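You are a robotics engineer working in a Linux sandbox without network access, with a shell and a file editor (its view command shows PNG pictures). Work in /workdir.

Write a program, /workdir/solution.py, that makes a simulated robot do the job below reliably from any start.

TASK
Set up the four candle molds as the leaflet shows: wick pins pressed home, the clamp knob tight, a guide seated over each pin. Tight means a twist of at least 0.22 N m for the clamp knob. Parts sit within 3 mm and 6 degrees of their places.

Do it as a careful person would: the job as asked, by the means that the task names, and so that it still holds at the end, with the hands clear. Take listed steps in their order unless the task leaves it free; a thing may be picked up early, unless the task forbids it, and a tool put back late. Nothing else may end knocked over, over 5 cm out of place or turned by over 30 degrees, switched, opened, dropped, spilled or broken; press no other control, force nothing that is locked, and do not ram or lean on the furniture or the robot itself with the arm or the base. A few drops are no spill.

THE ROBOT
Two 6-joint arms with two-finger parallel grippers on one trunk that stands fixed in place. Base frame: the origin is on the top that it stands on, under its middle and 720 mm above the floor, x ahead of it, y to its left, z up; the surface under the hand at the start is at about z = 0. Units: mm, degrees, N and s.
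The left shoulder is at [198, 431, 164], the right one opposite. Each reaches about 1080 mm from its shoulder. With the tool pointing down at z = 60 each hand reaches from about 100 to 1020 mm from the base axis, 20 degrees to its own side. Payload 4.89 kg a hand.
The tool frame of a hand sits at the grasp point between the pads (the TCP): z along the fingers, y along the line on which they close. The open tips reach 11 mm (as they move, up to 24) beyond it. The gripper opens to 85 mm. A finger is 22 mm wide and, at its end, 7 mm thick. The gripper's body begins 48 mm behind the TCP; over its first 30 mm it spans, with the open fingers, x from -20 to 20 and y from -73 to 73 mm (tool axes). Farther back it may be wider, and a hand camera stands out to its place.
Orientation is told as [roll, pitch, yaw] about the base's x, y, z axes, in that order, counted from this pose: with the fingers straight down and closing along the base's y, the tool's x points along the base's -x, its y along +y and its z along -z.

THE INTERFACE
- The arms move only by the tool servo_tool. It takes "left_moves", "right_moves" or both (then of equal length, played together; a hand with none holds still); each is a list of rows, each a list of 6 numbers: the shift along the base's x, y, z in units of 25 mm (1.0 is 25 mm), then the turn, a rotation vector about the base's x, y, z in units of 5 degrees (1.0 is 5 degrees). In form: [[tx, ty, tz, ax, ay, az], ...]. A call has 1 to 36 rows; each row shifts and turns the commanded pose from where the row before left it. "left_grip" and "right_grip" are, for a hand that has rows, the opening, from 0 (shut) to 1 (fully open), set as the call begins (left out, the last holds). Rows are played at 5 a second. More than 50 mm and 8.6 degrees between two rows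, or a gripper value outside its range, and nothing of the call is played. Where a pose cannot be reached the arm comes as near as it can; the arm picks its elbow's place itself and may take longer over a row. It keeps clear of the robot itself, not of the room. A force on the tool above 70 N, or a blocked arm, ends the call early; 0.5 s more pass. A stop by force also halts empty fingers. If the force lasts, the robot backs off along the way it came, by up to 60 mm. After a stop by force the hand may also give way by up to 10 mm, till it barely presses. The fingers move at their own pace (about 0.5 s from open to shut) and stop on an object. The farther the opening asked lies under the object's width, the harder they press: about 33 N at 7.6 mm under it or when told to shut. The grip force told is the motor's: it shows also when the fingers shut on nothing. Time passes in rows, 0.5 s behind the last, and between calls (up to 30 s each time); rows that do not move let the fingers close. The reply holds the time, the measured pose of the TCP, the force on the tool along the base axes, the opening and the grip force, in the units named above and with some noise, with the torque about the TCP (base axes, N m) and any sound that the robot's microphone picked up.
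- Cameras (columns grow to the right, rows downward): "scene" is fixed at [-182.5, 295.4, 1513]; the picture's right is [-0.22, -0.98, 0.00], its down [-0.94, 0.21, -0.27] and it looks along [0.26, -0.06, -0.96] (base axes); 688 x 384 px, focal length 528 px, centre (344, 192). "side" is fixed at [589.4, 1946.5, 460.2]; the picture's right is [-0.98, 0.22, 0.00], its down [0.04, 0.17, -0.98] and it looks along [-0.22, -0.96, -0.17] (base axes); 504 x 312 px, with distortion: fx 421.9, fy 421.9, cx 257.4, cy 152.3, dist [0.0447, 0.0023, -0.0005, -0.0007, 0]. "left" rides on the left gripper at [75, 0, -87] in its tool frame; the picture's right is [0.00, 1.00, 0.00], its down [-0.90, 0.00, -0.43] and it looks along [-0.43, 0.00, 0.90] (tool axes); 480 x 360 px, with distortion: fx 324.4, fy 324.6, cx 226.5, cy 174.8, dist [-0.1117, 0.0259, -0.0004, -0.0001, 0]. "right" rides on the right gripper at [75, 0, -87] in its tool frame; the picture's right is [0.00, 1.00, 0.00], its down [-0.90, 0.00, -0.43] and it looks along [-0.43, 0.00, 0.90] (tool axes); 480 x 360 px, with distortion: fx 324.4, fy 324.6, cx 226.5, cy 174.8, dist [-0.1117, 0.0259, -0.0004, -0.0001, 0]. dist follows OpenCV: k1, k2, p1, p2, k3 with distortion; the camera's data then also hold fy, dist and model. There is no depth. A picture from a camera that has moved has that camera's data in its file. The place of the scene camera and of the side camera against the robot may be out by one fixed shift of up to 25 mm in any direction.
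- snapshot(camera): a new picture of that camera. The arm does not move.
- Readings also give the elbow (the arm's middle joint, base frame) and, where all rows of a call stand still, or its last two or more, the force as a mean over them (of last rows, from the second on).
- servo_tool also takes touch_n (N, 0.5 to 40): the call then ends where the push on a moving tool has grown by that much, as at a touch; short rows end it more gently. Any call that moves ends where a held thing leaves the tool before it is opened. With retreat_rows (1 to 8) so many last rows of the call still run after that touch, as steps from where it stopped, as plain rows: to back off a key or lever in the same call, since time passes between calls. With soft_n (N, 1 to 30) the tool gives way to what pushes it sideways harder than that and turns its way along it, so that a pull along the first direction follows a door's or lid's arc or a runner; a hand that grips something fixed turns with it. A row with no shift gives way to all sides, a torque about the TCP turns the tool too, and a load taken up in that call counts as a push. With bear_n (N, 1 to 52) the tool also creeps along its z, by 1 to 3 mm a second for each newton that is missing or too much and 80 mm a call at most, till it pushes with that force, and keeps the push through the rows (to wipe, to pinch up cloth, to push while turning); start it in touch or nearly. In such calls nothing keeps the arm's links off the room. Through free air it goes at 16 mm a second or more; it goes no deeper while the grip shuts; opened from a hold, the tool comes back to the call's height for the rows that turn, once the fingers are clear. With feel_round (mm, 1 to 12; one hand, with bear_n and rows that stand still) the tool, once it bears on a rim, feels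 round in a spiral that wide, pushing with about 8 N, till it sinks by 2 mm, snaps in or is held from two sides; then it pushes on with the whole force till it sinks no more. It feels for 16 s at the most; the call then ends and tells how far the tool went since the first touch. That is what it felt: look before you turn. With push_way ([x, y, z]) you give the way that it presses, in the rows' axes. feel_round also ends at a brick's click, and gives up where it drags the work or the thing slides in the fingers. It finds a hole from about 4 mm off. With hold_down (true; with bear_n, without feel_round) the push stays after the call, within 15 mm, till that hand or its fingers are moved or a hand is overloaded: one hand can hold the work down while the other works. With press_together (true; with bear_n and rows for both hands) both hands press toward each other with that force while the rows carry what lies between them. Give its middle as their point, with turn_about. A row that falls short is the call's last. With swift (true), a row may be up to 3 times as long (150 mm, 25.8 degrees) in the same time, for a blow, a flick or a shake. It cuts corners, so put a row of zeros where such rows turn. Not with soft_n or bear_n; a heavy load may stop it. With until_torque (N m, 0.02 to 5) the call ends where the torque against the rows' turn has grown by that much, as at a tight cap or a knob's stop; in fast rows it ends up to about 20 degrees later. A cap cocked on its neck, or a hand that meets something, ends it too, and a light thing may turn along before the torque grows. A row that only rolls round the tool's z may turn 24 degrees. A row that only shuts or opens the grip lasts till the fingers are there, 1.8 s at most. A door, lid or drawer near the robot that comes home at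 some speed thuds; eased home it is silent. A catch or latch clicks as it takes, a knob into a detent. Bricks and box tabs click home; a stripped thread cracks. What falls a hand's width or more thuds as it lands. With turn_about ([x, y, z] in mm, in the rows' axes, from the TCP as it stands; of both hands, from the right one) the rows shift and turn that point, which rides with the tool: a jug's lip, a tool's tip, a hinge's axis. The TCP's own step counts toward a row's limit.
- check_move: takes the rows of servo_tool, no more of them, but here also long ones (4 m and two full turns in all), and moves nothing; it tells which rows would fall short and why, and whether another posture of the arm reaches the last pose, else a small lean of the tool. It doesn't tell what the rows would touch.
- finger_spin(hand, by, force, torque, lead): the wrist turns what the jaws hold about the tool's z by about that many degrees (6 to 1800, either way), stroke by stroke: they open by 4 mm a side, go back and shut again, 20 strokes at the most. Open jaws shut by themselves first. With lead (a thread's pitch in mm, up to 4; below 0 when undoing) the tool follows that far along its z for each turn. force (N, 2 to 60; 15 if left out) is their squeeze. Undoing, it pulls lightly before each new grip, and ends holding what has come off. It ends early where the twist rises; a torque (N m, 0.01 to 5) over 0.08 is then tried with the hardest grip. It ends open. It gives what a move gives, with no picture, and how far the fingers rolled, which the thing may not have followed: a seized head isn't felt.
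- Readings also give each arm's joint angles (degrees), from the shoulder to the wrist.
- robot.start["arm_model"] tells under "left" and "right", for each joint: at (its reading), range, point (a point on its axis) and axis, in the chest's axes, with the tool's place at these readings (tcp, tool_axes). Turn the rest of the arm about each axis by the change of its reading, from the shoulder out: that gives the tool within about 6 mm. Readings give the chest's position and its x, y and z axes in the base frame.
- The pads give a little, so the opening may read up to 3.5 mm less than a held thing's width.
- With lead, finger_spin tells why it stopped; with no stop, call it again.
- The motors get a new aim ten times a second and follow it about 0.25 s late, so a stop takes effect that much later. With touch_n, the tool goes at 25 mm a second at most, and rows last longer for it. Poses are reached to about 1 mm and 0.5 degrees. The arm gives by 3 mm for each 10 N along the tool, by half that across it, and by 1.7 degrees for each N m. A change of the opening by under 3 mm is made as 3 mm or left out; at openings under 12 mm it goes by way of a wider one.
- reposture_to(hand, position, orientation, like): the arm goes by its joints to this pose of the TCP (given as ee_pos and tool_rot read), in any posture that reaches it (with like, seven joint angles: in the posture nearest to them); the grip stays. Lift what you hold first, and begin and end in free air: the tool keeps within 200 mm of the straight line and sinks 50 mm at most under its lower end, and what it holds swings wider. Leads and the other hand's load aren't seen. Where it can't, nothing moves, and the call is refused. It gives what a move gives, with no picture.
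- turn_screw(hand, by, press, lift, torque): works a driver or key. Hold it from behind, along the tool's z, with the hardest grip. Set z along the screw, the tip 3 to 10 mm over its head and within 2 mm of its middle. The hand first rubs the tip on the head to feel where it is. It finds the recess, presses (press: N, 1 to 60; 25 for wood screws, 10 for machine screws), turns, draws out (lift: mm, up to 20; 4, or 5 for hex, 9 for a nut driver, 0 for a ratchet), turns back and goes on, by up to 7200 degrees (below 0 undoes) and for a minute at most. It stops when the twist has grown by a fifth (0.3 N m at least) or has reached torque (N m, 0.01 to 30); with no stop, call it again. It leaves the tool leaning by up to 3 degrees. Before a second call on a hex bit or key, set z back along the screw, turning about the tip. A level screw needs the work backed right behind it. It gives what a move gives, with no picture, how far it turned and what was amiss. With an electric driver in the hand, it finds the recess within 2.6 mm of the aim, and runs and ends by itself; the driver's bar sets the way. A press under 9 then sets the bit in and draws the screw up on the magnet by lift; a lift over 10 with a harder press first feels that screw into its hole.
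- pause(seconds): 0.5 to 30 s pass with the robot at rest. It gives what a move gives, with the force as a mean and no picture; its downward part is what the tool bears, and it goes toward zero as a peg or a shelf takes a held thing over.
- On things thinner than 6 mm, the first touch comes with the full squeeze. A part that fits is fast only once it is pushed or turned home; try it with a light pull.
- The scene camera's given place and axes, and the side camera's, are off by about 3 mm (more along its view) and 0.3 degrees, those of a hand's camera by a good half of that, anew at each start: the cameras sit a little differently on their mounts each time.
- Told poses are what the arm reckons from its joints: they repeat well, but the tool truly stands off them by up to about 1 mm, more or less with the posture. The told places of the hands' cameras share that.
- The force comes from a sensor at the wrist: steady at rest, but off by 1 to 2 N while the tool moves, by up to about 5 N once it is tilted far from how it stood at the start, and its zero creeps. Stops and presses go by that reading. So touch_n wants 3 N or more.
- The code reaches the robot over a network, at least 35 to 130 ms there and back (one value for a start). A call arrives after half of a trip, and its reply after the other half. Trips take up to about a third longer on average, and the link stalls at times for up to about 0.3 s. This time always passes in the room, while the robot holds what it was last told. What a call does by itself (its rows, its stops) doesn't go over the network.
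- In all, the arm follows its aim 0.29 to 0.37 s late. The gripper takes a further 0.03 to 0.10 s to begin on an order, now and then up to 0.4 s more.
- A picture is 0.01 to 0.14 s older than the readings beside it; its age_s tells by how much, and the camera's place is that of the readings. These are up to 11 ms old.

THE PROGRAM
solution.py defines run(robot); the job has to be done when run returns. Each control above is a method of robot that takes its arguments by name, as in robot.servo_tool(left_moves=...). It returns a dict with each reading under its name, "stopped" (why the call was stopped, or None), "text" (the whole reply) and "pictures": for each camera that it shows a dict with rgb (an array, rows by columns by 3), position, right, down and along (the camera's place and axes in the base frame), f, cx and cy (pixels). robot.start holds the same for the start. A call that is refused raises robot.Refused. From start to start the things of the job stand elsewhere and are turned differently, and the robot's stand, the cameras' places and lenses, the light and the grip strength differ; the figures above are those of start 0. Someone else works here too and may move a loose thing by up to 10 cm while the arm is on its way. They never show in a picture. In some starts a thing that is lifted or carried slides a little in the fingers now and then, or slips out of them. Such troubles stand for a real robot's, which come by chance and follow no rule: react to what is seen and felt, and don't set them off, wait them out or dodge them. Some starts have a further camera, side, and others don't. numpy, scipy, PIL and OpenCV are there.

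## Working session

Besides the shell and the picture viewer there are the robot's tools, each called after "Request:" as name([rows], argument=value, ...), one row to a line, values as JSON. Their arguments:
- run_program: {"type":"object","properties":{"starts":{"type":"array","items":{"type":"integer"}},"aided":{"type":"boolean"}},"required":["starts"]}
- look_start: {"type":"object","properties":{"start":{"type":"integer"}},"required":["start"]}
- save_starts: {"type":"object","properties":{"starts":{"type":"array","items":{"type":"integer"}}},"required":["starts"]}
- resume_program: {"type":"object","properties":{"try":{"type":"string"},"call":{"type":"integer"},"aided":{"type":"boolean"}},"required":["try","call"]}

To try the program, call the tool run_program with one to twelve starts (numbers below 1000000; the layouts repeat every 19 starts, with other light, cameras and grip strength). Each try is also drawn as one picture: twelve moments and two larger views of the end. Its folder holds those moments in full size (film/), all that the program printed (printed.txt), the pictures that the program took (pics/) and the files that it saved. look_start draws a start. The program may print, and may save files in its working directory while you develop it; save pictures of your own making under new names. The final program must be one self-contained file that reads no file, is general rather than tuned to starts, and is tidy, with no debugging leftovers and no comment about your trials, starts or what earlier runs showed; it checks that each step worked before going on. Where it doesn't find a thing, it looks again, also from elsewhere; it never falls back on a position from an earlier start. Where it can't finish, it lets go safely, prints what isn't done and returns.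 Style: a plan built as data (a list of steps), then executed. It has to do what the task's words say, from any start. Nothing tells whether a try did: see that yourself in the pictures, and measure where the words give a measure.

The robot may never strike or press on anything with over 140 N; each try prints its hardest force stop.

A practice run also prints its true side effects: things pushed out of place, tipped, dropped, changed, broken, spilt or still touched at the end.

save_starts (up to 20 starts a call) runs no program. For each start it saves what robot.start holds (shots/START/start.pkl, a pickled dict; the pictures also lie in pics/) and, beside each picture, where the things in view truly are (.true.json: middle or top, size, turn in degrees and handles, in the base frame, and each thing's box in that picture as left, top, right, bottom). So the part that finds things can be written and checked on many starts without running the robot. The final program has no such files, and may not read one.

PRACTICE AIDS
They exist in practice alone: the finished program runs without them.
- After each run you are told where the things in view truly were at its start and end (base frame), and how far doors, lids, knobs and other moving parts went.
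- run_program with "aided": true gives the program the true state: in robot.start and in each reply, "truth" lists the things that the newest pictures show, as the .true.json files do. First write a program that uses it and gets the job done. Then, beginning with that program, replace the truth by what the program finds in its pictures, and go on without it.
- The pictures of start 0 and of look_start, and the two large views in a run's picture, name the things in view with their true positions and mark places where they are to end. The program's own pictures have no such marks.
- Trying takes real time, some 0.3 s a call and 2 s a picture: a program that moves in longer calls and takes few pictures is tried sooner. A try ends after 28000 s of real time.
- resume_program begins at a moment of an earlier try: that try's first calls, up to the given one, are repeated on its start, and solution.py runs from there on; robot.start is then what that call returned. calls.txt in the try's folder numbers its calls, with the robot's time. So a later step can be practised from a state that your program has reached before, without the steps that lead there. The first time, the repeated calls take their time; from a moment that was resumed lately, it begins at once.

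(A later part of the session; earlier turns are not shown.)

```bash
cd /workdir; cat src/60_bench.py src/65_search.py
```

```text
# ---------------------------------------------------------------------------
# The bench: what is known of it, and the two arms' travel over it.
# ---------------------------------------------------------------------------

# Postures (heading, reach, height) in which an arm waits while the other works.
PARKING = [(-110, 400, 460), (-70, 380, 460), (-150, 400, 460), (-40, 400, 460), (-20, 380, 480), (-5, 380, 480),
           (-10, 600, 480), (-10, 330, 600), (15, 600, 500)]
# The back of the table, where other things stand, and the wall behind it.
BACK = [block(np.eye(4), (640, 900), (-2000, 2000), (0, 135)), block(np.eye(4), (790, 900), (-2000, 2000), (0, 1500))]
# The wall beyond the table's right end, and the window in it.
SIDE = [block(np.eye(4), (-900, 900), (-2000, -90), (0, 1500)), block(np.eye(4), (-900, -60), (-2000, -48), (0, 1500))]
FOOT, MAST_FOOT = Solid(drum(78, 0, 135)), Solid(drum(50, 0, 70))
BALL = np.r_[circle(0.7, -0.7, corners=8), circle(1, 0, corners=8), circle(0.7, 0.7, corners=8), [UP, -UP]]


class NoWay(Trouble):
    """An arm can't get to a pose."""


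class Bench:
    def __init__(self, robot):
        self.robot = robot
        self.arms = [Arm(robot, "left"), Arm(robot, "right")]
        self.things = [Thing(kind) for kind in KINDS for _ in range(kind.count)]
        self.base, self.rack = self.of(base)[0], self.of(rack)[0]
        self.leaflet = None
        body = self.arms[1].body(self.arms[1].pose)[0]
        self.span = (min(-LEAST_REACH, (body[:, 1] - body[:, 3]).min() + 70), 900.0)    # of the table in y
        self.views = []                 # the pictures of the survey
        self.doubts = []                # places that have to be looked at closely
        self.shunned = []               # tool poses at which a hand has met something
        self.reviewed = False

    def other(self, arm):
        return self.arms[arm is self.arms[0]]

    def of(self, kind, *states):
        return [thing for thing in self.things if thing.kind is kind and (thing.state in states or not states)]

    def lost(self):
        return [thing for thing in self.things if thing.state == "lost"]

    def standing(self):
        return [thing for thing in self.things if thing.state in ("loose", "fitted")]

    def fitted(self, kind, site):
        return next((thing for thing in self.of(kind, "fitted") if thing.site == site), None)

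    def imagined(self, *members):
        """A copy of the bench on which to try things out in thought, and the copies of these arms or things."""
        twins = {thing: copy.copy(thing) for thing in self.things} | {arm: ImaginedArm(arm) for arm in self.arms}
        bench = copy.copy(self)
        bench.things, bench.arms = [twins[thing] for thing in self.things], [twins[arm] for arm in self.arms]
        bench.base, bench.rack = twins[self.base], twins[self.rack]
        for thing in bench.things:
            thing.carrier = twins.get(thing.carrier)
        for arm in bench.arms:
            arm.held = twins.get(arm.held)
        return bench, *(twins[member] for member in members)

    def without(self, *things):
        """The bench as it would be with some things gone."""
        bench, *gone = self.imagined(*things)
        bench.things = [thing for thing in bench.things if thing not in gone]
        return bench

    def shape_of(self, thing):
        """A thing's shape together with all that sits in it."""
        shape = thing.shape
        for other in self.standing():
            if other.carrier is thing:
                shape += (other.shape.hiding() if other.kind is pin else other.shape).moved(other.relative)
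        if thing is self.base:
            shape = sum((rim for site, rim in enumerate(OPEN_POCKETS) if not self.fitted(seal, site)), shape)
        return shape

    def solids(self, ignore=None):
        """What is known to stand on the table, each solid with its pose, but for one thing and what sits in it."""
        fixtures = [(FOOT, shift(*arm.kinematics.shoulder[:2])) for arm in self.arms] + [(MAST_FOOT, np.eye(4))]
        if self.leaflet is not None:
            fixtures.append((LEAFLET.solids[0], self.leaflet))
        return fixtures + [(solid, thing.pose) for thing in self.standing() for solid in thing.shape.solids
                           if ignore is None or ignore not in (thing, thing.carrier)]

    def on_table(self, points):
        x, y = points[..., 0], points[..., 1]
        return (TABLE_FRONT < x) & (x < TABLE_BACK) & (self.span[0] < y) & (y < self.span[1])

    def shuns(self, pose):
        return any(length(place_of(pose) - place_of(other)) < 20 and length(rotation_between(pose, other)) < 25
                   for other in self.shunned)

    def mishap(self, pose, what):
        """The trouble to raise where a hand has met something on its way to a pose."""
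        self.shunned.append(pose)
        self.doubts.append(place_of(pose) * (1, 1, 0))
        return Trouble(what)

    def blocks(self, ignore=()):
        if self.leaflet is None:
            leaflet = block(shift(500) @ turn(y=LEAFLET_LEAN), (0, 30), (-2000, 2000), (0, LEAFLET_LENGTH))
        else:
            leaflet = block(self.leaflet, (0, 30), (-LEAFLET_HALF - 2, LEAFLET_HALF + 2), (0, LEAFLET_LENGTH))
        return (BACK + [replace(item, pose=shift(y=self.span[0]) @ item.pose) for item in SIDE] + [leaflet]
                + [item for thing in self.standing() if thing not in ignore for item in thing.kind.blocks(thing.pose)])

    def space(self, arm, opening=None, ignore=(), other_at=None):
        """The room for an arm; unless the other's pose is given, that one is taken to make way."""
        other = self.other(arm)
        return Space(arm, self.blocks(ignore), other.column() if other_at is None else other.body(other_at),
                     arm.opening if opening is None else opening, arm.load())

    def parkings(self, arm):
        """The poses in which this arm can wait clear of the room."""
        space = self.space(arm)
        poses = arm.kinematics.poses(np.array([(*posture, 0, 0, posture[0] / 3) for posture in PARKING], float))
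        return (pose for pose in poses if space.room(pose) >= 0)

    def go(self, arm, pose, opening=None, then=()):
        """Brings the hand to a pose; the other arm first makes way for that and for the poses to follow."""
        other = self.other(arm)
        alone = self.space(arm, opening)
        if alone.room(pose, near=True) < 0 or alone.way(arm.aim, pose) is None:
            raise NoWay(f"the {arm.name} hand has no room where it is to go")
        for attempt in range(2):
            for parked in itertools.chain([other.aim], self.parkings(other)):
                space = self.space(arm, opening, other_at=parked)
                if Space(arm, [], space.other, space.opening, space.load).room([pose, *then], near=True) < 0:
                    continue
                legs = space.way(arm.aim, pose)
                aside = [] if parked is other.aim else legs and self.space(other, other_at=arm.aim).way(other.aim, parked)
                if legs and aside is not None:
                    if aside:
                        other.follow(aside)
                    return self.arrive(arm, legs, opening, then)
            if attempt == 0:
                self.park(arm)
        raise NoWay(f"the {arm.name} arm finds no clear way")

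    def arrive(self, arm, legs, opening, then):
        """Runs along legs; where work is to follow, the last one down among the parts is felt along."""
        above, pose = legs[-1](np.array([0.0, 1.0]))
        guarded = len(then) > 0 and above[2, 3] > pose[2, 3] + 15
        arm.follow(legs[:-1] if guarded else legs, opening)
        if guarded and arm.play(along(legs[-1], 5, 4)[1:], touch_n=10):
            arm.follow([straight(arm.aim, above)])
            raise self.mishap(then[0], f"the {arm.name} hand met something on its way down")
        arm.settle(pose)

    def can_go(self, arm, pose, then=(), opening=None):
        bench, arm = self.imagined(arm)
        try:
            bench.go(arm, pose, opening, then)
        except NoWay:
            return False
        return True

    def park(self, arm):
        space = self.space(arm, other_at=self.other(arm).aim)
        legs = next(filter(None, (space.way(arm.aim, pose) for pose in self.parkings(arm))), None)
        if legs:
            arm.follow(legs)

    def look(self, arm):
        """A picture from the hand's camera, without the robot."""
        reply = self.robot.snapshot(camera=arm.name)
        LOG["truth"] = reply.get("truth")  #dev
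        picture = reply["pictures"][arm.name]
        if arm.tint is None:
            arm.tint = table_tint(picture)
        view, other = View(picture, arm.tint, arm.mount), self.other(arm)
        links = arm.kinematics.links(arm.kinematics.postures(arm.pose), checked=False)
        spheres = np.r_[links["column"][0], links["upper arm"][0], other.body(other.pose)[0]]
        spheres = spheres[(spheres[:, 2] > 130) & (spheres[:, 3] > 14) & (view.local(spheres[:, :3])[:, 2] > 0)]
        view.blind = (view.silhouette([apply(arm.pose, body) for body in finger_bodies(arm.opening)], 4)
                      | view.silhouette([sphere[:3] + sphere[3] * BALL for sphere in spheres])
                      | view.silhouette([item.corners for item in MAST[1:]]))
        view.arm = arm
        keep(self, arm, view, picture)  #dev
        return view
# ---------------------------------------------------------------------------
# Looking the table over, checking on what is known, and searching for what is lost.
# ---------------------------------------------------------------------------

# Where the hands' cameras look over the table from: (arm, x, y, z, the tool's yaw, its lean).
VIEWPOINTS = [(0, 400, 400, 520, 0, 25), (0, 330, 620, 420, 35, 45), (0, 300, 170, 480, 0, 42),
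              (1, 400, -400, 520, 0, 25), (1, 300, -170, 480, 0, 42), (1, 300, 0, 470, 0, -12),
              (1, 230, -60, 450, -90, 10), (1, 420, -150, 420, 45, 45), (1, 300, -330, 480, -90, -10),
              (1, 330, -330, 480, -55, -5), (0, 230, 60, 450, 90, 10), (0, 420, 150, 420, -45, 45),
              (0, 290, 470, 480, 90, 0), (0, 300, 300, 470, 0, -12), (1, 300, -300, 470, 0, -12)]
FIRST_ROUND = 6     # so many of them are always taken
# Where they look at one place from: (the camera's distance, its height, the tool's lean).
RINGS, OVERHEAD = [(175, 245, -10), (150, 380, 4)], (-50, 430, 25)
CAMERA_IN_TOOL = (75.0, 0.0, -87.0)


def seeing_from(x, y, z, yaw, lean):
    """The tool's pose that has its camera at this place."""
    return tool_at(x, y, z, yaw, lean) @ shift(*np.negative(CAMERA_IN_TOOL))


def nearest_arms(bench, place):
    return sorted(bench.arms, key=lambda arm: length((arm.kinematics.shoulder - place)[:2]))


def unladen(view):
    """A view without what its own hand holds."""
    arm = view.arm
    return view.without(arm.held.kind.shape.mask(arm.pose @ arm.grip, view, 5)) if arm.held else view


def look_from(bench, arm, pose):
    """A picture taken with the hand at a pose; None if it can't get there."""
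    opening = arm.opening if arm.held else FULL_OPENING
    if bench.space(arm, opening).room(pose) < 0:
        return None
    try:
        bench.go(arm, pose)
    except NoWay:
        return None
    if arm.opening < opening - 3:
        arm.stay(3, opening)
    return unladen(bench.look(arm))


def look_round(bench, place, rings, most):
    """Pictures of a place from different sides."""
    views, yaws = [], []
    arms = sorted(nearest_arms(bench, place), key=lambda arm: arm.held is not None)
    for (distance, height, lean), arm in itertools.product(rings, arms):
        poses = {yaw: seeing_from(*apply(shift(*place) @ turn(z=yaw), (-distance, 0, height)), yaw, lean)
                 for yaw in range(0, 360, 30)}
        while poses and len(views) < most:
            yaw = min(poses, key=lambda yaw: twist_cost(arm, poses[yaw]))
            pose = poses.pop(yaw)
            if all(abs(wrap(yaw - other)) > 75 for other in yaws) and (view := look_from(bench, arm, pose)):
                views.append(view)
                yaws.append(yaw)
    return views


def twist_cost(arm, pose):
    """Grows as the wrist has to turn far, or near to its stops."""
    now, then = arm.kinematics.postures(np.array([arm.pose, pose]))[:, 5]
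    return np.nan_to_num(abs(then - now) / 30 + max(0.0, abs(then) - 140) / 3, nan=100.0)


def take_stock(bench):
    """Works out from the survey's pictures where the parts rest."""
    for thing in bench.things:
        thing.put("lost", None)
    for kind in KINDS:
        views = bench.views
        covers = [(LEAFLET, bench.leaflet), (BASE, bench.base.pose)]
        for shape, pose in [cover for cover in covers if cover[1] is not None]:
            views = [view.without(shape.mask(pose, view)) for view in views]
        poses = [pose for pose in sightings(kind, views, ((TABLE_FRONT - 30, TABLE_BACK), bench.span))
                 if is_free(bench, kind, pose)]
        for thing, pose in zip(bench.of(kind), poses):
            thing.put("loose", pose)
    stock_rack(bench)


def is_free(bench, kind, pose):
    """Whether a part at this pose is on the table, and not under the leaflet."""
    middle = kind.middle(pose)
    x, y, _ = (-np.inf, 0, 0) if bench.leaflet is None else apply(inverse(bench.leaflet), middle)
    return bench.on_table(middle) and (x < -6 or abs(y) > LEAFLET_HALF + 20)


def stock_rack(bench):
    for thing, slot in zip(bench.of(pin), RACK_SLOTS):
        if thing.pose is None and bench.rack.state == "loose":
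            thing.put("loose", bench.rack.pose @ slot, bench.rack)


def is_surveyed(bench):
    return bench.leaflet is not None and len(bench.views) >= FIRST_ROUND


def survey(bench):
    """Looks over the table from one place after another until the leaflet and all the parts are seen."""
    for index, *camera in VIEWPOINTS:
        view = look_from(bench, bench.arms[index], seeing_from(*camera))
        if view is None:
            continue
        bench.views.append(view)
        end = min((end for view in bench.views for end in table_ends(view)), key=abs, default=None)
        if end is not None:
            bench.span = sorted((end, end - np.sign(end) * 2 * TABLE_HALF))
        leaflet, ends = leaflet_pose(bench.views)
        if ends == 2 or len(bench.views) >= FIRST_ROUND:
            bench.leaflet = leaflet
        if is_surveyed(bench):
            take_stock(bench)
        log("  looked", view.arm.name, len(bench.views), "lost:", [thing.kind.name for thing in bench.lost()] * is_surveyed(bench), bench.span, ends)  #dev
        if not bench.lost():
            return


def is_calibrated(bench, index):
    return bench.arms[index].calibrated


def calibrate(bench, index):
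    """Learns how a hand's camera sits on its mount by looking at the base from all round."""
    arm, (x, y, _) = bench.arms[index], place_of(bench.base.pose)
    poses = [tool_at(x, y, height, yaw) for yaw, height in zip(range(-180, 180, 72), (320, 175, 175, 320, 175))]
    poses.sort(key=lambda pose: arm.kinematics.postures(pose)[0, 5])
    views = list(filter(None, (look_from(bench, arm, pose) for pose in poses)))
    if len(views) < 3:
        raise Trouble(f"the {arm.name} camera can't be brought round the base")
    fit = fit_shape(bench.shape_of(bench.base), bench.base.pose, views, (10, 10, 0, 0, 0, 5), (12, 8, 4, 2, 2),
                    mount_slack=(3, 3, 3, 0.3, 0.3, 0.3))
    log("  mount", arm.name, len(views), desc(fit.mount), desc(fit.pose), round(fit.match, 2))  #dev
    if not fit.good(0.7):
        raise loss(bench.base)
    arm.mount, arm.calibrated = arm.mount @ fit.mount, True
    bench.base.put("loose", fit.pose)
    for view in bench.views:
        if view.arm is arm:
            view.pose = view.pose @ fit.mount
    for thing in bench.standing():
        if thing.carrier is None and thing is not bench.base:
            fit = refit(thing.kind, thing.shape, thing.pose, bench.views, 4.0)
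            if fit.good(0.5):
                thing.put("loose", fit.pose)


def loss(thing):
    """The trouble to raise where a thing is not at its place."""
    thing.put("lost", thing.pose)
    return Trouble(f"the {thing.kind.name} is not where it should be")


def sight(bench, thing, view, slack):
    """Whether a picture agrees with a thing's pose within some slack; a loose thing's pose is corrected."""
    fit = refit(thing.kind, bench.shape_of(thing), thing.pose, [view.among(bench.solids(thing))], slack)
    log("  sight", thing.kind.name, desc(inverse(thing.pose) @ fit.pose), round(fit.match, 2), round(fit.seen, 2))  #dev
    if fit.seen < 0.1:
        return True
    if fit.match < (0.55 if tilt_of(thing.pose) < 3 and thing is not bench.base else 0.45):
        return False
    if thing.state == "fitted":
        return (misfit(fit.pose, thing.pose, thing.kind.period) < (3, 3, 5, 5)).all()
    thing.put("loose", fit.pose)
    return True


def is_exposed(bench, thing):
    """Whether a thing shows on its own, and could have been moved on its own."""
    if thing.state == "loose":
        return thing.carrier is None
    covers = {seal: bench.fitted(pin, thing.site), tube: bench.fitted(plate, None), plate: bench.fitted(knob, None)}
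    return thing.kind is not pin and not covers.get(thing.kind)


def locate(bench, kind, views, place):
    """The pose of a part of this kind that the pictures show near a place and that is not known yet, or None."""
    region = [(centre - 200, centre + 200) for centre in place[:2]]
    if not kind.holds:
        poses = sightings(kind, views, region)
        if kind is base and bench.fitted(plate, None):
            rise = bench.fitted(plate, None).relative[2, 3]
            poses += [shift(z=-rise) @ pose for pose in sightings(plate, views, region, rise)]
        return next(iter(poses), None)
    views = [view.among(bench.solids()) for view in views]
    images = [strays(view, kind, plain_ground(bench, view, kind)) for view in views]
    guesses = sightings(kind, views, region)[:kind.count] + backed_poses(kind, views, images, place)
    over = shift(*kind.shape.middle) @ turn(x=180) @ shift(*-kind.shape.middle)
    guesses += [pose @ over for pose in guesses[:5] if kind is not pin]
    fits = [fit_freely(kind, pose, views) for pose in guesses]
    fits = filter(None, (pin_fit(fit, views, images) for fit in fits)) if kind is pin else fits
    fits = list(fits)  #dev
    for fit in sorted(fits, key=lambda fit: fit.points * (0.4 - fit.match))[:3]: log("   fit", kind.name, desc(fit.pose), round(tilt_of(fit.pose)), round(fit.match, 2), round(fit.seen, 2), fit.points, is_possible(kind, fit.pose, bench.standing()))  #dev
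    fits = [fit for fit in fits if fit.good(0.55, 0.25) and is_possible(kind, fit.pose, bench.standing())
            and is_free(bench, kind, fit.pose)]
    return settled(kind, max(fits, key=lambda fit: fit.points * (fit.match - 0.4)).pose) if fits else None


def plain_ground(bench, view, kind):
    """Where a picture shows the level tops on which a part may lie, off their edges, which look like pins."""
    margins = {0.0: 17 if kind is pin else 9, 18.0: 7}
    margins |= {thing.pose[2, 3] + 5: 7 for thing in bench.of(plate, "fitted")}
    margins |= {thing.pose[2, 3] + 23: 7 for thing in bench.of(seal, "fitted") if kind is pin}
    heights = np.where(bench.on_table(view.surface), view.surface[..., 2], np.inf)
    return sum(cv2.erode(np.uint8(abs(heights - level) < 0.5), np.ones((margin, margin), np.uint8))
               for level, margin in margins.items())


def lodge(bench, thing, pose):
    """Notes where a thing was found; one that lies on its seat counts as fitted."""
    kind = thing.kind
    if not kind.holds and thing.pose is not None:
        pose = aligned(pose, thing.pose, kind.period)
    if kind is pin and tilt_of(pose) > 90:
        pose = pose @ END_OVER_END
    log("  found", kind.name, desc(pose), round(tilt_of(pose)), truth_near(kind, pose))  #dev
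    thing.put("loose", pose)
    thing.fast = False
    stock_rack(bench)
    for slot in RACK_SLOTS if kind is pin and bench.rack.state == "loose" else ():
        if (misfit(pose, bench.rack.pose @ slot, 0) < (4, 30, 6, 1)).all():
            thing.put("loose", bench.rack.pose @ slot, bench.rack)
    for site in FITTINGS[kind].sites if kind.holds and has_base(bench) else ():
        seat = aligned(seat_of(bench, kind, site), pose, kind.period)
        if not bench.fitted(kind, site) and (misfit(pose, seat, kind.period) < FITTINGS[kind].leeway).all():
            thing.put("fitted", pose if kind is knob else seat, bench.base, site)


def examine(bench, place):
    """Looks at a place from all round: checks on the things known near it, and locates lost ones."""
    log("  examine", place.round())  #dev
    among_pins = bench.of(pin, "fitted") and length((place - bench.base.middle)[:2]) < 100
    views = look_round(bench, np.r_[place[:2], 70 if among_pins else 25], RINGS, 4)
    if not views:
        return
    for thing in bench.standing():
        if length((thing.middle - place)[:2]) < 180 and is_exposed(bench, thing):
            showing = [view for view in views if share_in_view(thing.shape, thing.pose, view) > 0.8]
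            if len(showing) > 1 and not any(sight(bench, thing, view, 4.0) for view in showing):
                print(loss(thing))
    for kind in KINDS:
        for thing in bench.of(kind, "lost"):
            pose = locate(bench, kind, views, place)
            if pose is None:
                break
            lodge(bench, thing, pose)


def clues(bench):
    """Places at which lost things may be: where they were last, then where pictures from above show something."""
    last = [thing.middle for thing in bench.lost() if thing.pose is not None]
    yield from last
    centre = last[0] if last else np.zeros(3)
    sweep = sorted(VIEWPOINTS, key=lambda viewpoint: length(viewpoint[1:3] - centre[:2]))
    for view in filter(None, itertools.chain(
            (view for place in last for view in look_round(bench, place * (1, 1, 0), [OVERHEAD], 2)),
            (look_from(bench, bench.arms[index], seeing_from(*camera)) for index, *camera in sweep))):
        for kind in KINDS:
            if bench.of(kind, "lost"):
                view = view.among(bench.solids())
                image = strays(view, kind, plain_ground(bench, view, kind))
                for place in sorted(stray_places(view, image, kind), key=lambda place: length(place - centre))[:3]:
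                    if bench.of(kind, "lost"):
                        yield place


def has_base(bench):
    return bench.base.state != "lost"


def all_found(bench):
    return not bench.lost() and not bench.doubts


def search(bench):
    """Examines one place after another until nothing is lost."""
    examined = []
    while bench.doubts:
        examined.append(bench.doubts.pop())
        examine(bench, examined[-1])
    for place in clues(bench) if bench.lost() else ():
        if all(length((place - other)[:2]) > 50 for other in examined):
            examined.append(place)
            examine(bench, place)
        if not bench.lost():
            return
    if bench.lost():
        raise Trouble("not found: " + ", ".join(thing.kind.name for thing in bench.lost()))
```

```bash
cd /workdir; cat src/80_fitting.py src/90_plan.py src/55_locating.py src/50_finding.py; cat dev/hdr.py dev/build.sh
```

```text
# ---------------------------------------------------------------------------
# Fitting the parts. Heights are those of a part's underside over the table.
# ---------------------------------------------------------------------------

KNOB_TORQUE, THREAD_PITCH = 0.4, 1.25   # N m, mm
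KNOB_TRAVEL = 4.0                       # a tight knob has gone down the stud by more than this
HARDEST_PUSH = 40.0                     # N
SITES = tuple(range(len(POCKETS)))


def leave(bench, arm, seat, site):
    """Lets go of a part on its seat, and checks in a picture that it has stayed there."""
    thing = arm.held
    let_go(arm, "fitted", seat, bench.base, site)
    if not sight(bench, thing, bench.look(arm), 3.0):
        raise loss(thing)


def press_home(bench, arm, seat, site):
    """Pushes a pin with the palm till it has snapped in; one that is held at a slant may only be left standing."""
    thing, by_palm = arm.held, arm.hold is pin.holds[0]
    if by_palm and not arm.snapped:
        arm.feel_to(shift(z=-25) @ arm.aim, HARDEST_PUSH, 1.5)
    log("  snapped", arm.snapped, desc(inverse(seat) @ arm.pose @ arm.grip))  #dev
    thing.fast = arm.snapped or by_palm and abs((arm.pose @ arm.grip - seat)[2, 3]) < 4
    let_go(arm, "fitted", seat, bench.base, site)
    if not thing.fast:
        thing.put("lost", seat)
        search(bench)


def screw_down(bench, arm, seat, site):
    """Turns the knob till it has twice withstood the torque, and checks that it has gone down the stud."""
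    thing, arm.held, tight = arm.held, None, 0
    thing.put("fitted", seat_of(bench, knob, site) @ shift(z=-7), bench.base, site)
    for _ in range(7):
        arm.note(bench.robot.finger_spin(hand=arm.name, by=1080, force=20, torque=KNOB_TORQUE, lead=THREAD_PITCH))
        arm.aim = arm.pose
        log("  spun", arm.reply["fingers rolled"], arm.reply["strokes"], round(arm.pose[2, 3], 1), arm.reply["stopped"], arm.reply["clock"])  #dev
        tight += "torque" in (arm.reply["stopped"] or "")
        if tight == 2:
            break
    arm.follow([straight(arm.aim, shift(z=65) @ arm.aim)])
    view = bench.look(arm)
    fits = [fit_shape(KNOB, thing.pose @ turn(z=yaw), [view], (0.1, 0.1, 5, 0, 0, 10)) for yaw in (0, 20, 40)]
    fit = max(fits, key=lambda fit: fit.match)
    log("  knob", desc(inverse(bench.base.pose) @ fit.pose), fit.match)  #dev
    if not fit.good(0.5):
        raise loss(thing)
    thing.put("fitted", fit.pose, bench.base, site)
    thing.fast = tight == 2 and fit.pose[2, 3] < FITTINGS[knob].seat - KNOB_TRAVEL


@dataclass(frozen=True)
class Fitting:
    sites: tuple
    seat: float         # where it is lowered to
    entry: float        # where it meets what it has to go into or over
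    approach: float     # where it is brought in and looked at
    push: float         # N
    allowance: float    # how far above its seat it may come to a stop
    leeway: tuple       # the misfit within which one that is found there counts as being on its seat
    finish: callable


FITTINGS = {seal: Fitting(SITES, 12, 18, 36, 8, 3.5, (2.5, 2, 2.5, 1), leave),
            pin: Fitting(SITES, 16, 35, 60, 35, 2.0, (5, 22, 8, 1), press_home),
            tube: Fitting(SITES, 26, 35, 160, 8, 3.5, (2.5, 2.5, 3, 1), leave),
            plate: Fitting((None,), 91, 124, 160, 6, 3.0, (2.5, 2.5, 2, 3), leave),
            knob: Fitting((None,), 120.5, 124, 160, 6, 1.8, (2.5, 11, 6, 31), screw_down),
            guide: Fitting(SITES, 93.5, 132, 160, 6, 3.0, (2.5, 2.5, 4, 5), leave)}
SLANTED_PIN_FITTING = replace(FITTINGS[pin], push=11, allowance=14)


def seat_of(bench, kind, site):
    """A part's pose when it is home; a guide lies square to the line from the stud."""
    if site is None:
        return bench.base.pose @ shift(z=FITTINGS[kind].seat)
    return bench.base.pose @ shift(*POCKETS[site], FITTINGS[kind].seat) @ turn(z=135 + 90 * site)


def lower(arm, seat):
    """Brings the held part down onto its seat, feeling for the way in where it catches; returns whether it did."""
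    def above():
        return arm.pose[2, 3] - goal[2, 3]

    kind, goal = arm.held.kind, seat @ inverse(arm.grip)
    fitting = FITTINGS[kind] if arm.hold is kind.holds[0] else SLANTED_PIN_FITTING
    over = shift(z=fitting.entry - fitting.seat + 4) @ goal
    if arm.pose[2, 3] > over[2, 3]:
        arm.settle(shift(z=above()) @ goal)
        if not arm.feel_to(over, TOUCH):
            arm.settle(over)
    for attempt in range(4):
        touched = arm.feel_to(shift(z=-above() - 14 - 0.35 * fitting.push) @ arm.aim, fitting.push, 1.5)
        log("  lowered", round(above(), 1), touched, (place_of(arm.pose) - place_of(goal))[:2].round(1), arm.force, arm.opening)  #dev
        if not touched:
            break
        if above() < fitting.allowance:
            return True
        if attempt == 1 and kind.period:
            arm.play([arm.aim @ turn(z=angle) for angle in (0, 1, 2, 1, 0, -1, -2, -1, 0, 0)], bear_n=5)
        else:
            arm.stay(10, bear_n=max(8, 1.3 * fitting.push), feel_round=4, push_way=[0, 0, -1])
        log("  felt", round(above(), 1), (place_of(arm.pose) - place_of(goal))[:2].round(1), arm.force, arm.reply["stopped"])  #dev
        arm.aim = arm.pose
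        arm.settle(shift(z=1 + 0.3 * max(0.0, arm.force[2])) @ arm.pose)
    arm.follow([straight(arm.aim, shift(z=fitting.approach - fitting.seat - above()) @ arm.aim)])
    return False


def bring_home(bench, arm, site):
    """Lowers the held part and finishes its fitting; one that does not go home is put down to be taken anew."""
    kind = arm.held.kind
    seat = aligned(seat_of(bench, kind, site), arm.pose @ arm.grip, kind.period)
    bench.reviewed = False
    if not lower(arm, seat):
        bench.doubts.append(place_of(seat))
        if kind is not pin:
            set_aside(bench, arm)
        raise Trouble(f"the {kind.name} does not go home")
    FITTINGS[kind].finish(bench, arm, seat, site)


def is_fitted(bench, kind, site):
    return bench.fitted(kind, site) is not None


def fit_part(bench, kind, site):
    """Fetches a part and puts it on its seat, with the camera on the outer side."""
    facing = None if site is None else yaw_of(bench.base.pose) + 225 + 90 * site
    errand = Errand(kind, seat_of(bench, kind, site), FITTINGS[kind].approach - FITTINGS[kind].seat, facing)
    arm, goal = fetch(bench, errand)
    bench.go(arm, shift(z=errand.rise) @ goal, then=[goal])
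    view = bench.look(arm)
    check_grip(arm, view)
    if not sight(bench, bench.base, unladen(view), 4.0):
        raise loss(bench.base)
    bring_home(bench, arm, site)


def is_fast(bench, kind, site):
    return is_fitted(bench, kind, site) and bench.fitted(kind, site).fast


def fasten(bench, kind, site):
    """Takes hold again of a pin or the knob that stands at its place but is not home, and finishes its fitting."""
    thing = bench.fitted(kind, site)
    if kind is pin:
        thing.put("fitted", shift(z=FITTINGS[pin].entry - FITTINGS[pin].seat) @ seat_of(bench, pin, site), bench.base, site)
    for choice, *_ in grasps(bench, thing, kind.holds[:1], 3):
        close_on(bench, choice)
        seize(choice.arm, choice)
        return bring_home(bench, choice.arm, site)
    raise Trouble(f"no hand can get at the {kind.name}")


def is_reviewed(bench):
    return bench.reviewed


def review(bench):
    """Looks at the finished molds from all round."""
    examine(bench, bench.base.middle)
    bench.reviewed = True
# ---------------------------------------------------------------------------
# The plan. The first step that is not done is always the one worked on, so
# whatever is lost or undone on the way is taken up again.
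# ---------------------------------------------------------------------------

@dataclass(frozen=True)
class Step:
    title: str
    is_done: callable
    action: callable
    arguments: tuple = ()
    tries: int = 6


def fitting_steps(kind, verb, fastening=None):
    """The steps for all parts of a kind: each is put in its place and, if need be, made fast."""
    for site in FITTINGS[kind].sites:
        name = f"the {kind.name}" if site is None else f"{kind.name} {site + 1}"
        yield Step(f"{verb} {name}", is_fitted, fit_part, (kind, site))
        if fastening:
            yield Step(f"{fastening} {name}", is_fast, fasten, (kind, site), tries=3)


PLAN = [
    Step("look over the table", is_surveyed, survey, tries=2),
    Step("find the mold base", has_base, search, tries=2),
    Step("check the right camera", is_calibrated, calibrate, (1,)),
    Step("check the left camera", is_calibrated, calibrate, (0,)),
    Step("find what is lost", all_found, search, tries=2),
    Step("clear the mold base", is_base_clear, clear_base),
    Step("draw the mold base clear of the shoulders", has_room, draw_base_out, tries=3),
    *fitting_steps(seal, "seat"),
    *fitting_steps(pin, "insert", "press home"),
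    *fitting_steps(tube, "stand"),
    *fitting_steps(plate, "lay on"),
    *fitting_steps(knob, "put on", "tighten"),
    *fitting_steps(guide, "seat"),
    Step("look the molds over", is_reviewed, review, tries=2),
]


def open_steps(bench):
    return [step for step in PLAN if not step.is_done(bench, *step.arguments)]


def clear_hands(bench):
    """Puts down whatever is still held, and takes both hands away."""
    for arm in bench.arms:
        try:
            if arm.held:
                set_aside(bench, arm)
            bench.park(arm)
        except (Trouble, bench.robot.Refused) as trouble:
            print(f"The {arm.name} hand is not clear: {trouble}")


def run(robot):
    bench, failures = Bench(robot), collections.Counter()
    start_log(bench)  #dev
    while (steps := open_steps(bench)) and failures[steps[0]] < steps[0].tries:
        step = steps[0]
        log("==", step.title, clock(bench))  #dev
        try:
            step.action(bench, *step.arguments)
            if not step.is_done(bench, *step.arguments):
                raise Trouble("not done yet")
        except (Trouble, robot.Refused) as trouble:
            failures[step] += 1
            print(f"{step.title}: {trouble}")
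    clear_hands(bench)
    print("Not done: " + "; ".join(step.title for step in steps) if steps else "The four molds are set up.")
# ---------------------------------------------------------------------------
# Locating a part that may lie in any way, from pictures taken all round it.
# ---------------------------------------------------------------------------

def strays(view, kind, plain):
    """From 1 where a picture shows the kind's material before a plain ground to -1 where it shows another.

    In front of anything else that is known, the material proves nothing.
    """
    shown = 2 * view.material(kind.material) - 1
    return np.where(plain, shown, np.minimum(shown, 0)) * (view.blind == 0)


def stray_places(view, image, kind):
    """Where the patches of an image of strays lie that are large enough for the kind."""
    count, labels, boxes, _ = cv2.connectedComponentsWithStats((image > 0).astype(np.uint8))
    size = np.ptp(kind.shape.corners, axis=0).max()
    for label in range(1, count):
        if boxes[label, 4] >= 25:
            place = np.median(view.surface[labels == label], 0)
            if length(boxes[label, 2:4]) * length(place - view.eye) / view.focal[0] > 0.35 * size:
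                yield place


def backing(views, images, points):
    """How well the pictures agree that these points belong to a stray part, from -1 to 1."""
    return np.mean([np.prod(view.sample(image, points), 0) for view, image in zip(views, images)], 0)


def filling(shape, count, random):
    """Points spread through a shape, most of them near its skin."""
    volumes = np.array([ConvexHull(solid.corners).volume for solid in shape.solids])
    points = []
    for index in random.choice(len(volumes), 2 * count, p=volumes / volumes.sum()):
        first, second = random.choice(shape.solids[index].corners, 2, replace=False)
        points.append(first + random.uniform(0.05, 0.95) * (second - first))
    bores = [rim for rim in shape.rims if rim.other_end is not None]
    return np.array([point for point in points
                     if all(length((point - rim.centre)[:2]) > rim.radius for rim in bores)][:count])


def backed_poses(kind, views, images, place, most=14):
    """Different poses near a place in which a part would fill what the images show, the likeliest first."""
    random, span = np.random.default_rng(0), np.arange(-140.0, 141.0, 3.5)
    xs, ys, zs = np.meshgrid(span + place[0], span + place[1], np.arange(2.0, 140.0, 3.5))
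    grid = np.stack([xs, ys, zs], -1).reshape(-1, 3)
    scores = backing(views, images, grid)
    if scores.max() < 0.3:
        return []
    points = PIN_AXIS if kind is pin else filling(kind.shape, 60, random)
    seeds, points = grid[scores > 0.6 * scores.max()], points - kind.shape.middle
    middles, others = seeds[random.integers(len(seeds), size=(2, 1200))]
    axes = others - middles + random.normal(0, 0.5, middles.shape)
    turns = Rotation.from_euler("ZYZ", np.c_[np.arctan2(axes[:, 1], axes[:, 0]), np.arccos(axes[:, 2] / length(axes)),
                                             random.uniform(0, 2 * np.pi, len(axes))]).as_matrix()
    scores = np.full(len(middles), -np.inf)
    for scale in (0.0, *np.geomspace(7.0, 0.7, 24)):
        moved = middles + random.normal(0, scale / 2, middles.shape)
        turned = Rotation.from_rotvec(random.normal(0, scale / length(points).max(), middles.shape)).as_matrix() @ turns
        spread = points @ turned.swapaxes(1, 2) + moved[:, None]
        trial = np.where(spread[..., 2] < 0, -1.0, backing(views, images, spread)).mean(1)
        better = trial > scores
        middles[better], turns[better], scores[better] = moved[better], turned[better], trial[better]
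        best = np.argsort(-scores)[:max(250, int(0.85 * len(scores)))]
        middles, turns, scores = middles[best], turns[best], scores[best]
    poses = np.tile(np.eye(4), (len(scores), 1, 1))
    poses[:, :3, :3], poses[:, :3, 3] = turns, middles - turns @ kind.shape.middle
    log("   backed", kind.name, len(seeds), scores[:3].round(2), level=2)  #dev
    different = []
    for pose in poses[scores > max(0.15, scores[0] - 0.35)]:
        if len(different) < most and all((misfit(pose, other, kind.period) > (8, 8, 18, 18)).any() for other in different):
            different.append(pose)
    return different


def fit_freely(kind, pose, views):
    """Fits a part's whole pose; for a round part, the turn about its axis stays."""
    for slack, reaches in ((6, (10, 6, 4)), (2, (3, 2, 2))):
        fit = fit_shape(kind.shape, pose, views, (slack, slack, slack, 2 * slack, 2 * slack, 2 * slack * (kind.period > 0)),
                        reaches, pose @ shift(*kind.shape.middle))
        pose = fit.pose
    return fit


def pin_fit(fit, views, images):
    """A pin's fit slid to where its ends show, which edges hardly tell; None unless it clearly lies on a pin."""
    poses = [fit.pose @ shift(z=z) for z in range(-36, 37, 2)]
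    scores = backing(views, images, np.array([apply(pose, PIN_AXIS) for pose in poses])).mean(1)
    return replace(fit, pose=poses[scores.argmax()]) if fit.match > 0.65 and scores.max() > 0.12 else None


def is_possible(kind, pose, others):
    """Whether a part can lie so among these things: borne by something, and not sunk into it."""
    if any(other.kind is kind and length(other.middle - kind.middle(pose)) < 12 for other in others):
        return False
    points = apply(pose, filling(kind.shape, 200, np.random.default_rng(0)))
    gap = gap_to_blocks(np.c_[points, np.zeros(len(points))],
                        [item for other in others for item in other.kind.blocks(other.pose)])
    lowest = apply(pose, kind.shape.corners)[:, 2].min()
    return lowest > -4 and gap > -12 and (lowest < 4 or gap < 7)


def settled(kind, pose):
    """A fitted pose made exact where the part lies on the table; a round part gets its y level."""
    if kind is pin and apply(pose, PIN_AXIS)[:, 2].max() < 5:
        pose = shift(*pose[:2, 3], 2) @ turn(z=np.degrees(np.arctan2(pose[1, 2], pose[0, 2]))) @ turn(y=90)
    if not kind.period and 2.5 < tilt_of(pose) < 177.5:
        pose = pose @ turn(z=np.degrees(np.arctan2(pose[2, 1], pose[2, 0])))
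    if tilt_of(pose) < 2.5 and abs(pose[2, 3]) < 3:
        return shift(*place_of(pose)[:2]) @ turn(z=yaw_of(pose))
    lowest = apply(pose, kind.shape.corners)[:, 2].min()
    return shift(z=-min(lowest, 0.0)) @ pose
# ---------------------------------------------------------------------------
# Finding parts: the pictures are laid flat on the table and searched for each
# part's marks; where these show, the part's shape is fitted.
# ---------------------------------------------------------------------------

TABLE_FRONT, TABLE_BACK, TABLE_HALF = -60.0, 630.0, 700.0   # the part of the table that is searched
LEAST_REACH = 500.0                                         # to either side, the table reaches at least so far
PITCH = 2.5
LEAFLET_HALF, LEAFLET_LENGTH, LEAFLET_LEAN = 210.0, 303.0, 27.7
LEAFLET = Shape([Solid(brick((0, 1), (-LEAFLET_HALF, LEAFLET_HALF), (0, LEAFLET_LENGTH)), "paper")])


def evidence(views, material, points):
    """From 1 where the points show the material to -1 where they show another; 0 where they are hidden."""
    total, weights = np.zeros((2, *points.shape[:2]), np.float32)
    for view in views:
        steepness = np.maximum(view.eye[2] - points[..., 2], 0) / length(points - view.eye)
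        weight = view.sees(points) * (steepness ** 10 + 0.002)
        total += weight * (2 * view.read(view.material(material), view.pixels(points)).clip(0, 1) - 1)
        weights += weight
    return total / (weights + 1e-6)


def plane(pose, xs, ys):
    """A grid of points in a pose's own x and y."""
    return apply(pose, np.stack(np.meshgrid(xs, ys, [0.0], indexing="ij"), -1)[:, :, 0])


def marked_places(rest, views, region, level):
    """The places (score, pose) in a region at which the marks show, the plainest first."""
    xs, ys = (np.arange(low, high, PITCH) for low, high in region)
    maps = [evidence(views, mark.material, plane(shift(z=level + mark.height), xs, ys)) for mark in rest.marks]
    size = max(length(np.array(mark.half)) + mark.radius for mark in rest.marks)
    span = np.arange(-int(size / PITCH) - 4, int(size / PITCH) + 5) * PITCH
    yaws = np.arange(0, rest.period or 1, min(15, 400 / size))
    scores = np.zeros((len(yaws), len(xs), len(ys)), np.float32)
    for score, yaw in zip(scores, yaws):
        for mark, shown in zip(rest.marks, maps):
            inside, band = mark.zones(plane(turn(z=-yaw), span, span)[..., :2])
            for layer, kernel in ((shown, inside / inside.sum()), (np.maximum(shown, 0), band / -band.sum())):
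                score += cv2.filter2D(layer, -1, kernel, borderType=cv2.BORDER_CONSTANT) / len(maps)
    best, places = scores.max(0), []
    while best.max() >= 0.22 and len(places) < 25:
        i, j = np.unravel_index(best.argmax(), best.shape)
        place = shift(xs[i], ys[j], level) @ turn(z=yaws[scores[:, i, j].argmax()])
        if level or evidence(views, "table", circle(size + 12, 0, xs[i], ys[j])[None]).clip(0, 1).mean() > 0.25:
            places.append((float(best[i, j]), place))
        best[np.hypot(*np.meshgrid(xs - xs[i], ys - ys[j], indexing="ij")) < max(25, 0.9 * size)] = -1
    return places


def share_in_view(shape, pose, view):
    return view.sees(apply(pose, shape.corners)).mean()


def refit(kind, shape, pose, views, slack, turns=(0,)):
    """Fits a part's level place, and its turn about the vertical, to the picture that shows it best."""
    views = sorted(views, key=lambda view: -share_in_view(shape, pose, view) ** 4 / length(view.eye - place_of(pose)))
    pivot = shift(*kind.middle(pose))
    slacks = (slack, slack, 0, 0, 0, slack if kind.period or 3 < tilt_of(pose) < 177 else 0)
    fits = []
    for view in views[:3]:
        reach = max(3.0, slack * view.focal[0] / length(view.eye - place_of(pose)))
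        fits += [fit_shape(shape, pivot @ turn(z=yaw) @ inverse(pivot) @ pose, [view], slacks,
                           (reach, max(3.0, reach / 2), 3, 2, 2), pivot) for yaw in turns]
        if any(fit.merit > 0.7 for fit in fits):
            break
    return max(fits, key=lambda fit: fit.merit)


def sightings(kind, views, region, level=0.0):
    """The poses at which parts of a kind rest in a region, the surest first."""
    found = []
    for rest in kind.rests:
        for score, place in marked_places(rest, views, region, level) if rest.marks else ():
            pose = place @ rest.attitude
            fit = refit(kind, kind.shape_at(pose), pose, views, 5.0, (0, *rest.lookalikes))
            log("   sighting", kind.name, kind.rests.index(rest), round(score, 2), desc(place), round(fit.match, 2), round(fit.seen, 2), level=2)  #dev
            if fit.merit > 0.45 and score + fit.merit > 1.05:
                found.append((score + fit.merit, fit.pose))
    poses = []
    for _, pose in sorted(found, key=lambda entry: -entry[0]):
        if all(length(kind.middle(pose) - kind.middle(other)) > 30 for other in poses):
            poses.append(pose)
    return poses


def leaflet_pose(views):
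    """Where the leaflet's lower edge stands, facing the robot at the back of the table; None if it isn't seen.

    Also how many of that edge's ends the pictures show.
    """
    xs, ys = np.arange(400.0, 740.0, 4.0), np.arange(-700.0, 700.0, 4.0)
    paper, best, pose = evidence(views, "paper", plane(shift(z=3), xs, ys)), 0.45, None
    for yaw in range(-20, 21, 2):
        x, y, _ = np.moveaxis(plane(turn(z=-yaw), np.arange(-112, 113, 4), np.arange(-240, 241, 4)), 2, 0)
        sheet = (abs(x - 10) < 10) & (abs(y) < LEAFLET_HALF)
        around = (abs(x) < 20) & (abs(y) < LEAFLET_HALF + 24) & ~sheet
        scores = sum(cv2.filter2D(layer, -1, kernel, borderType=cv2.BORDER_CONSTANT)
                     for layer, kernel in ((paper, sheet / sheet.sum()), (paper.clip(0, 1), around / -around.sum())))
        if scores.max() > best:
            i, j = np.unravel_index(scores.argmax(), scores.shape)
            best, pose = scores.max(), shift(xs[i], ys[j]) @ turn(z=yaw) @ turn(y=LEAFLET_LEAN)
    if pose is None:
        return None, 0
    fit = fit_shape(LEAFLET, pose, views, (5, 10, 0, 0, 0, 2), (10, 6, 3, 3))
    corners = apply(fit.pose, brick((0,), (-LEAFLET_HALF, LEAFLET_HALF), (10,)))
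    log("   leaflet", desc(pose), desc(fit.pose), round(best, 2), round(fit.match, 2))  #dev
    return fit.pose, np.count_nonzero(sum(view.sees(corners, 10) for view in views))


def table_ends(view):
    """The y at which a picture shows long steps in brightness to either side, as the table's ends make them."""
    ys = np.arange(-950.0, 951.0, 3.0)
    points = plane(np.eye(4), np.arange(100.0, 620.0, 8.0), ys)
    light, seen = np.log(view.read(view.channel("light"), view.pixels(points)).clip(0.02)), view.sees(points)
    seen = seen[:, 4:] & seen[:, :-4]
    steps = (seen & (abs(light[:, 4:] - light[:, :-4]) > 0.28)).sum(0)
    return [y + 6 * np.sign(y) for y in ys[2:-2][steps > np.maximum(25, seen.sum(0) / 2)] if abs(y) > LEAST_REACH - 30]
import collections
import copy
import functools
import itertools
from dataclasses import dataclass, field, replace

import cv2
import numpy as np
from scipy.spatial import ConvexHull
from scipy.spatial.transform import Rotation

#!/bin/bash
# usage: build.sh [final] [extra files...]
cd /workdir
python3 - "$@" <<'PY'
import sys,glob
parts=[open(f).read().strip('\n') for f in sorted(glob.glob('src/*.py'))]
head=open('dev/hdr.py').read().strip('\n')
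body='\n\n\n'.join(parts)+'\n'
lib=head+'\n\n\n'+open('dev/devlog.py').read()+'\n\n'+body
open('dev/lib.py','w').write(lib)
if sys.argv[1:]==['final']:
    open('solution.py','w').write(head+'\n\n\n'+''.join(l for l in body.splitlines(True) if not l.rstrip().endswith('#dev')))
else:
    open('solution.py','w').write(lib+''.join('\n\n'+open(f).read() for f in sys.argv[1:]))
PY
```

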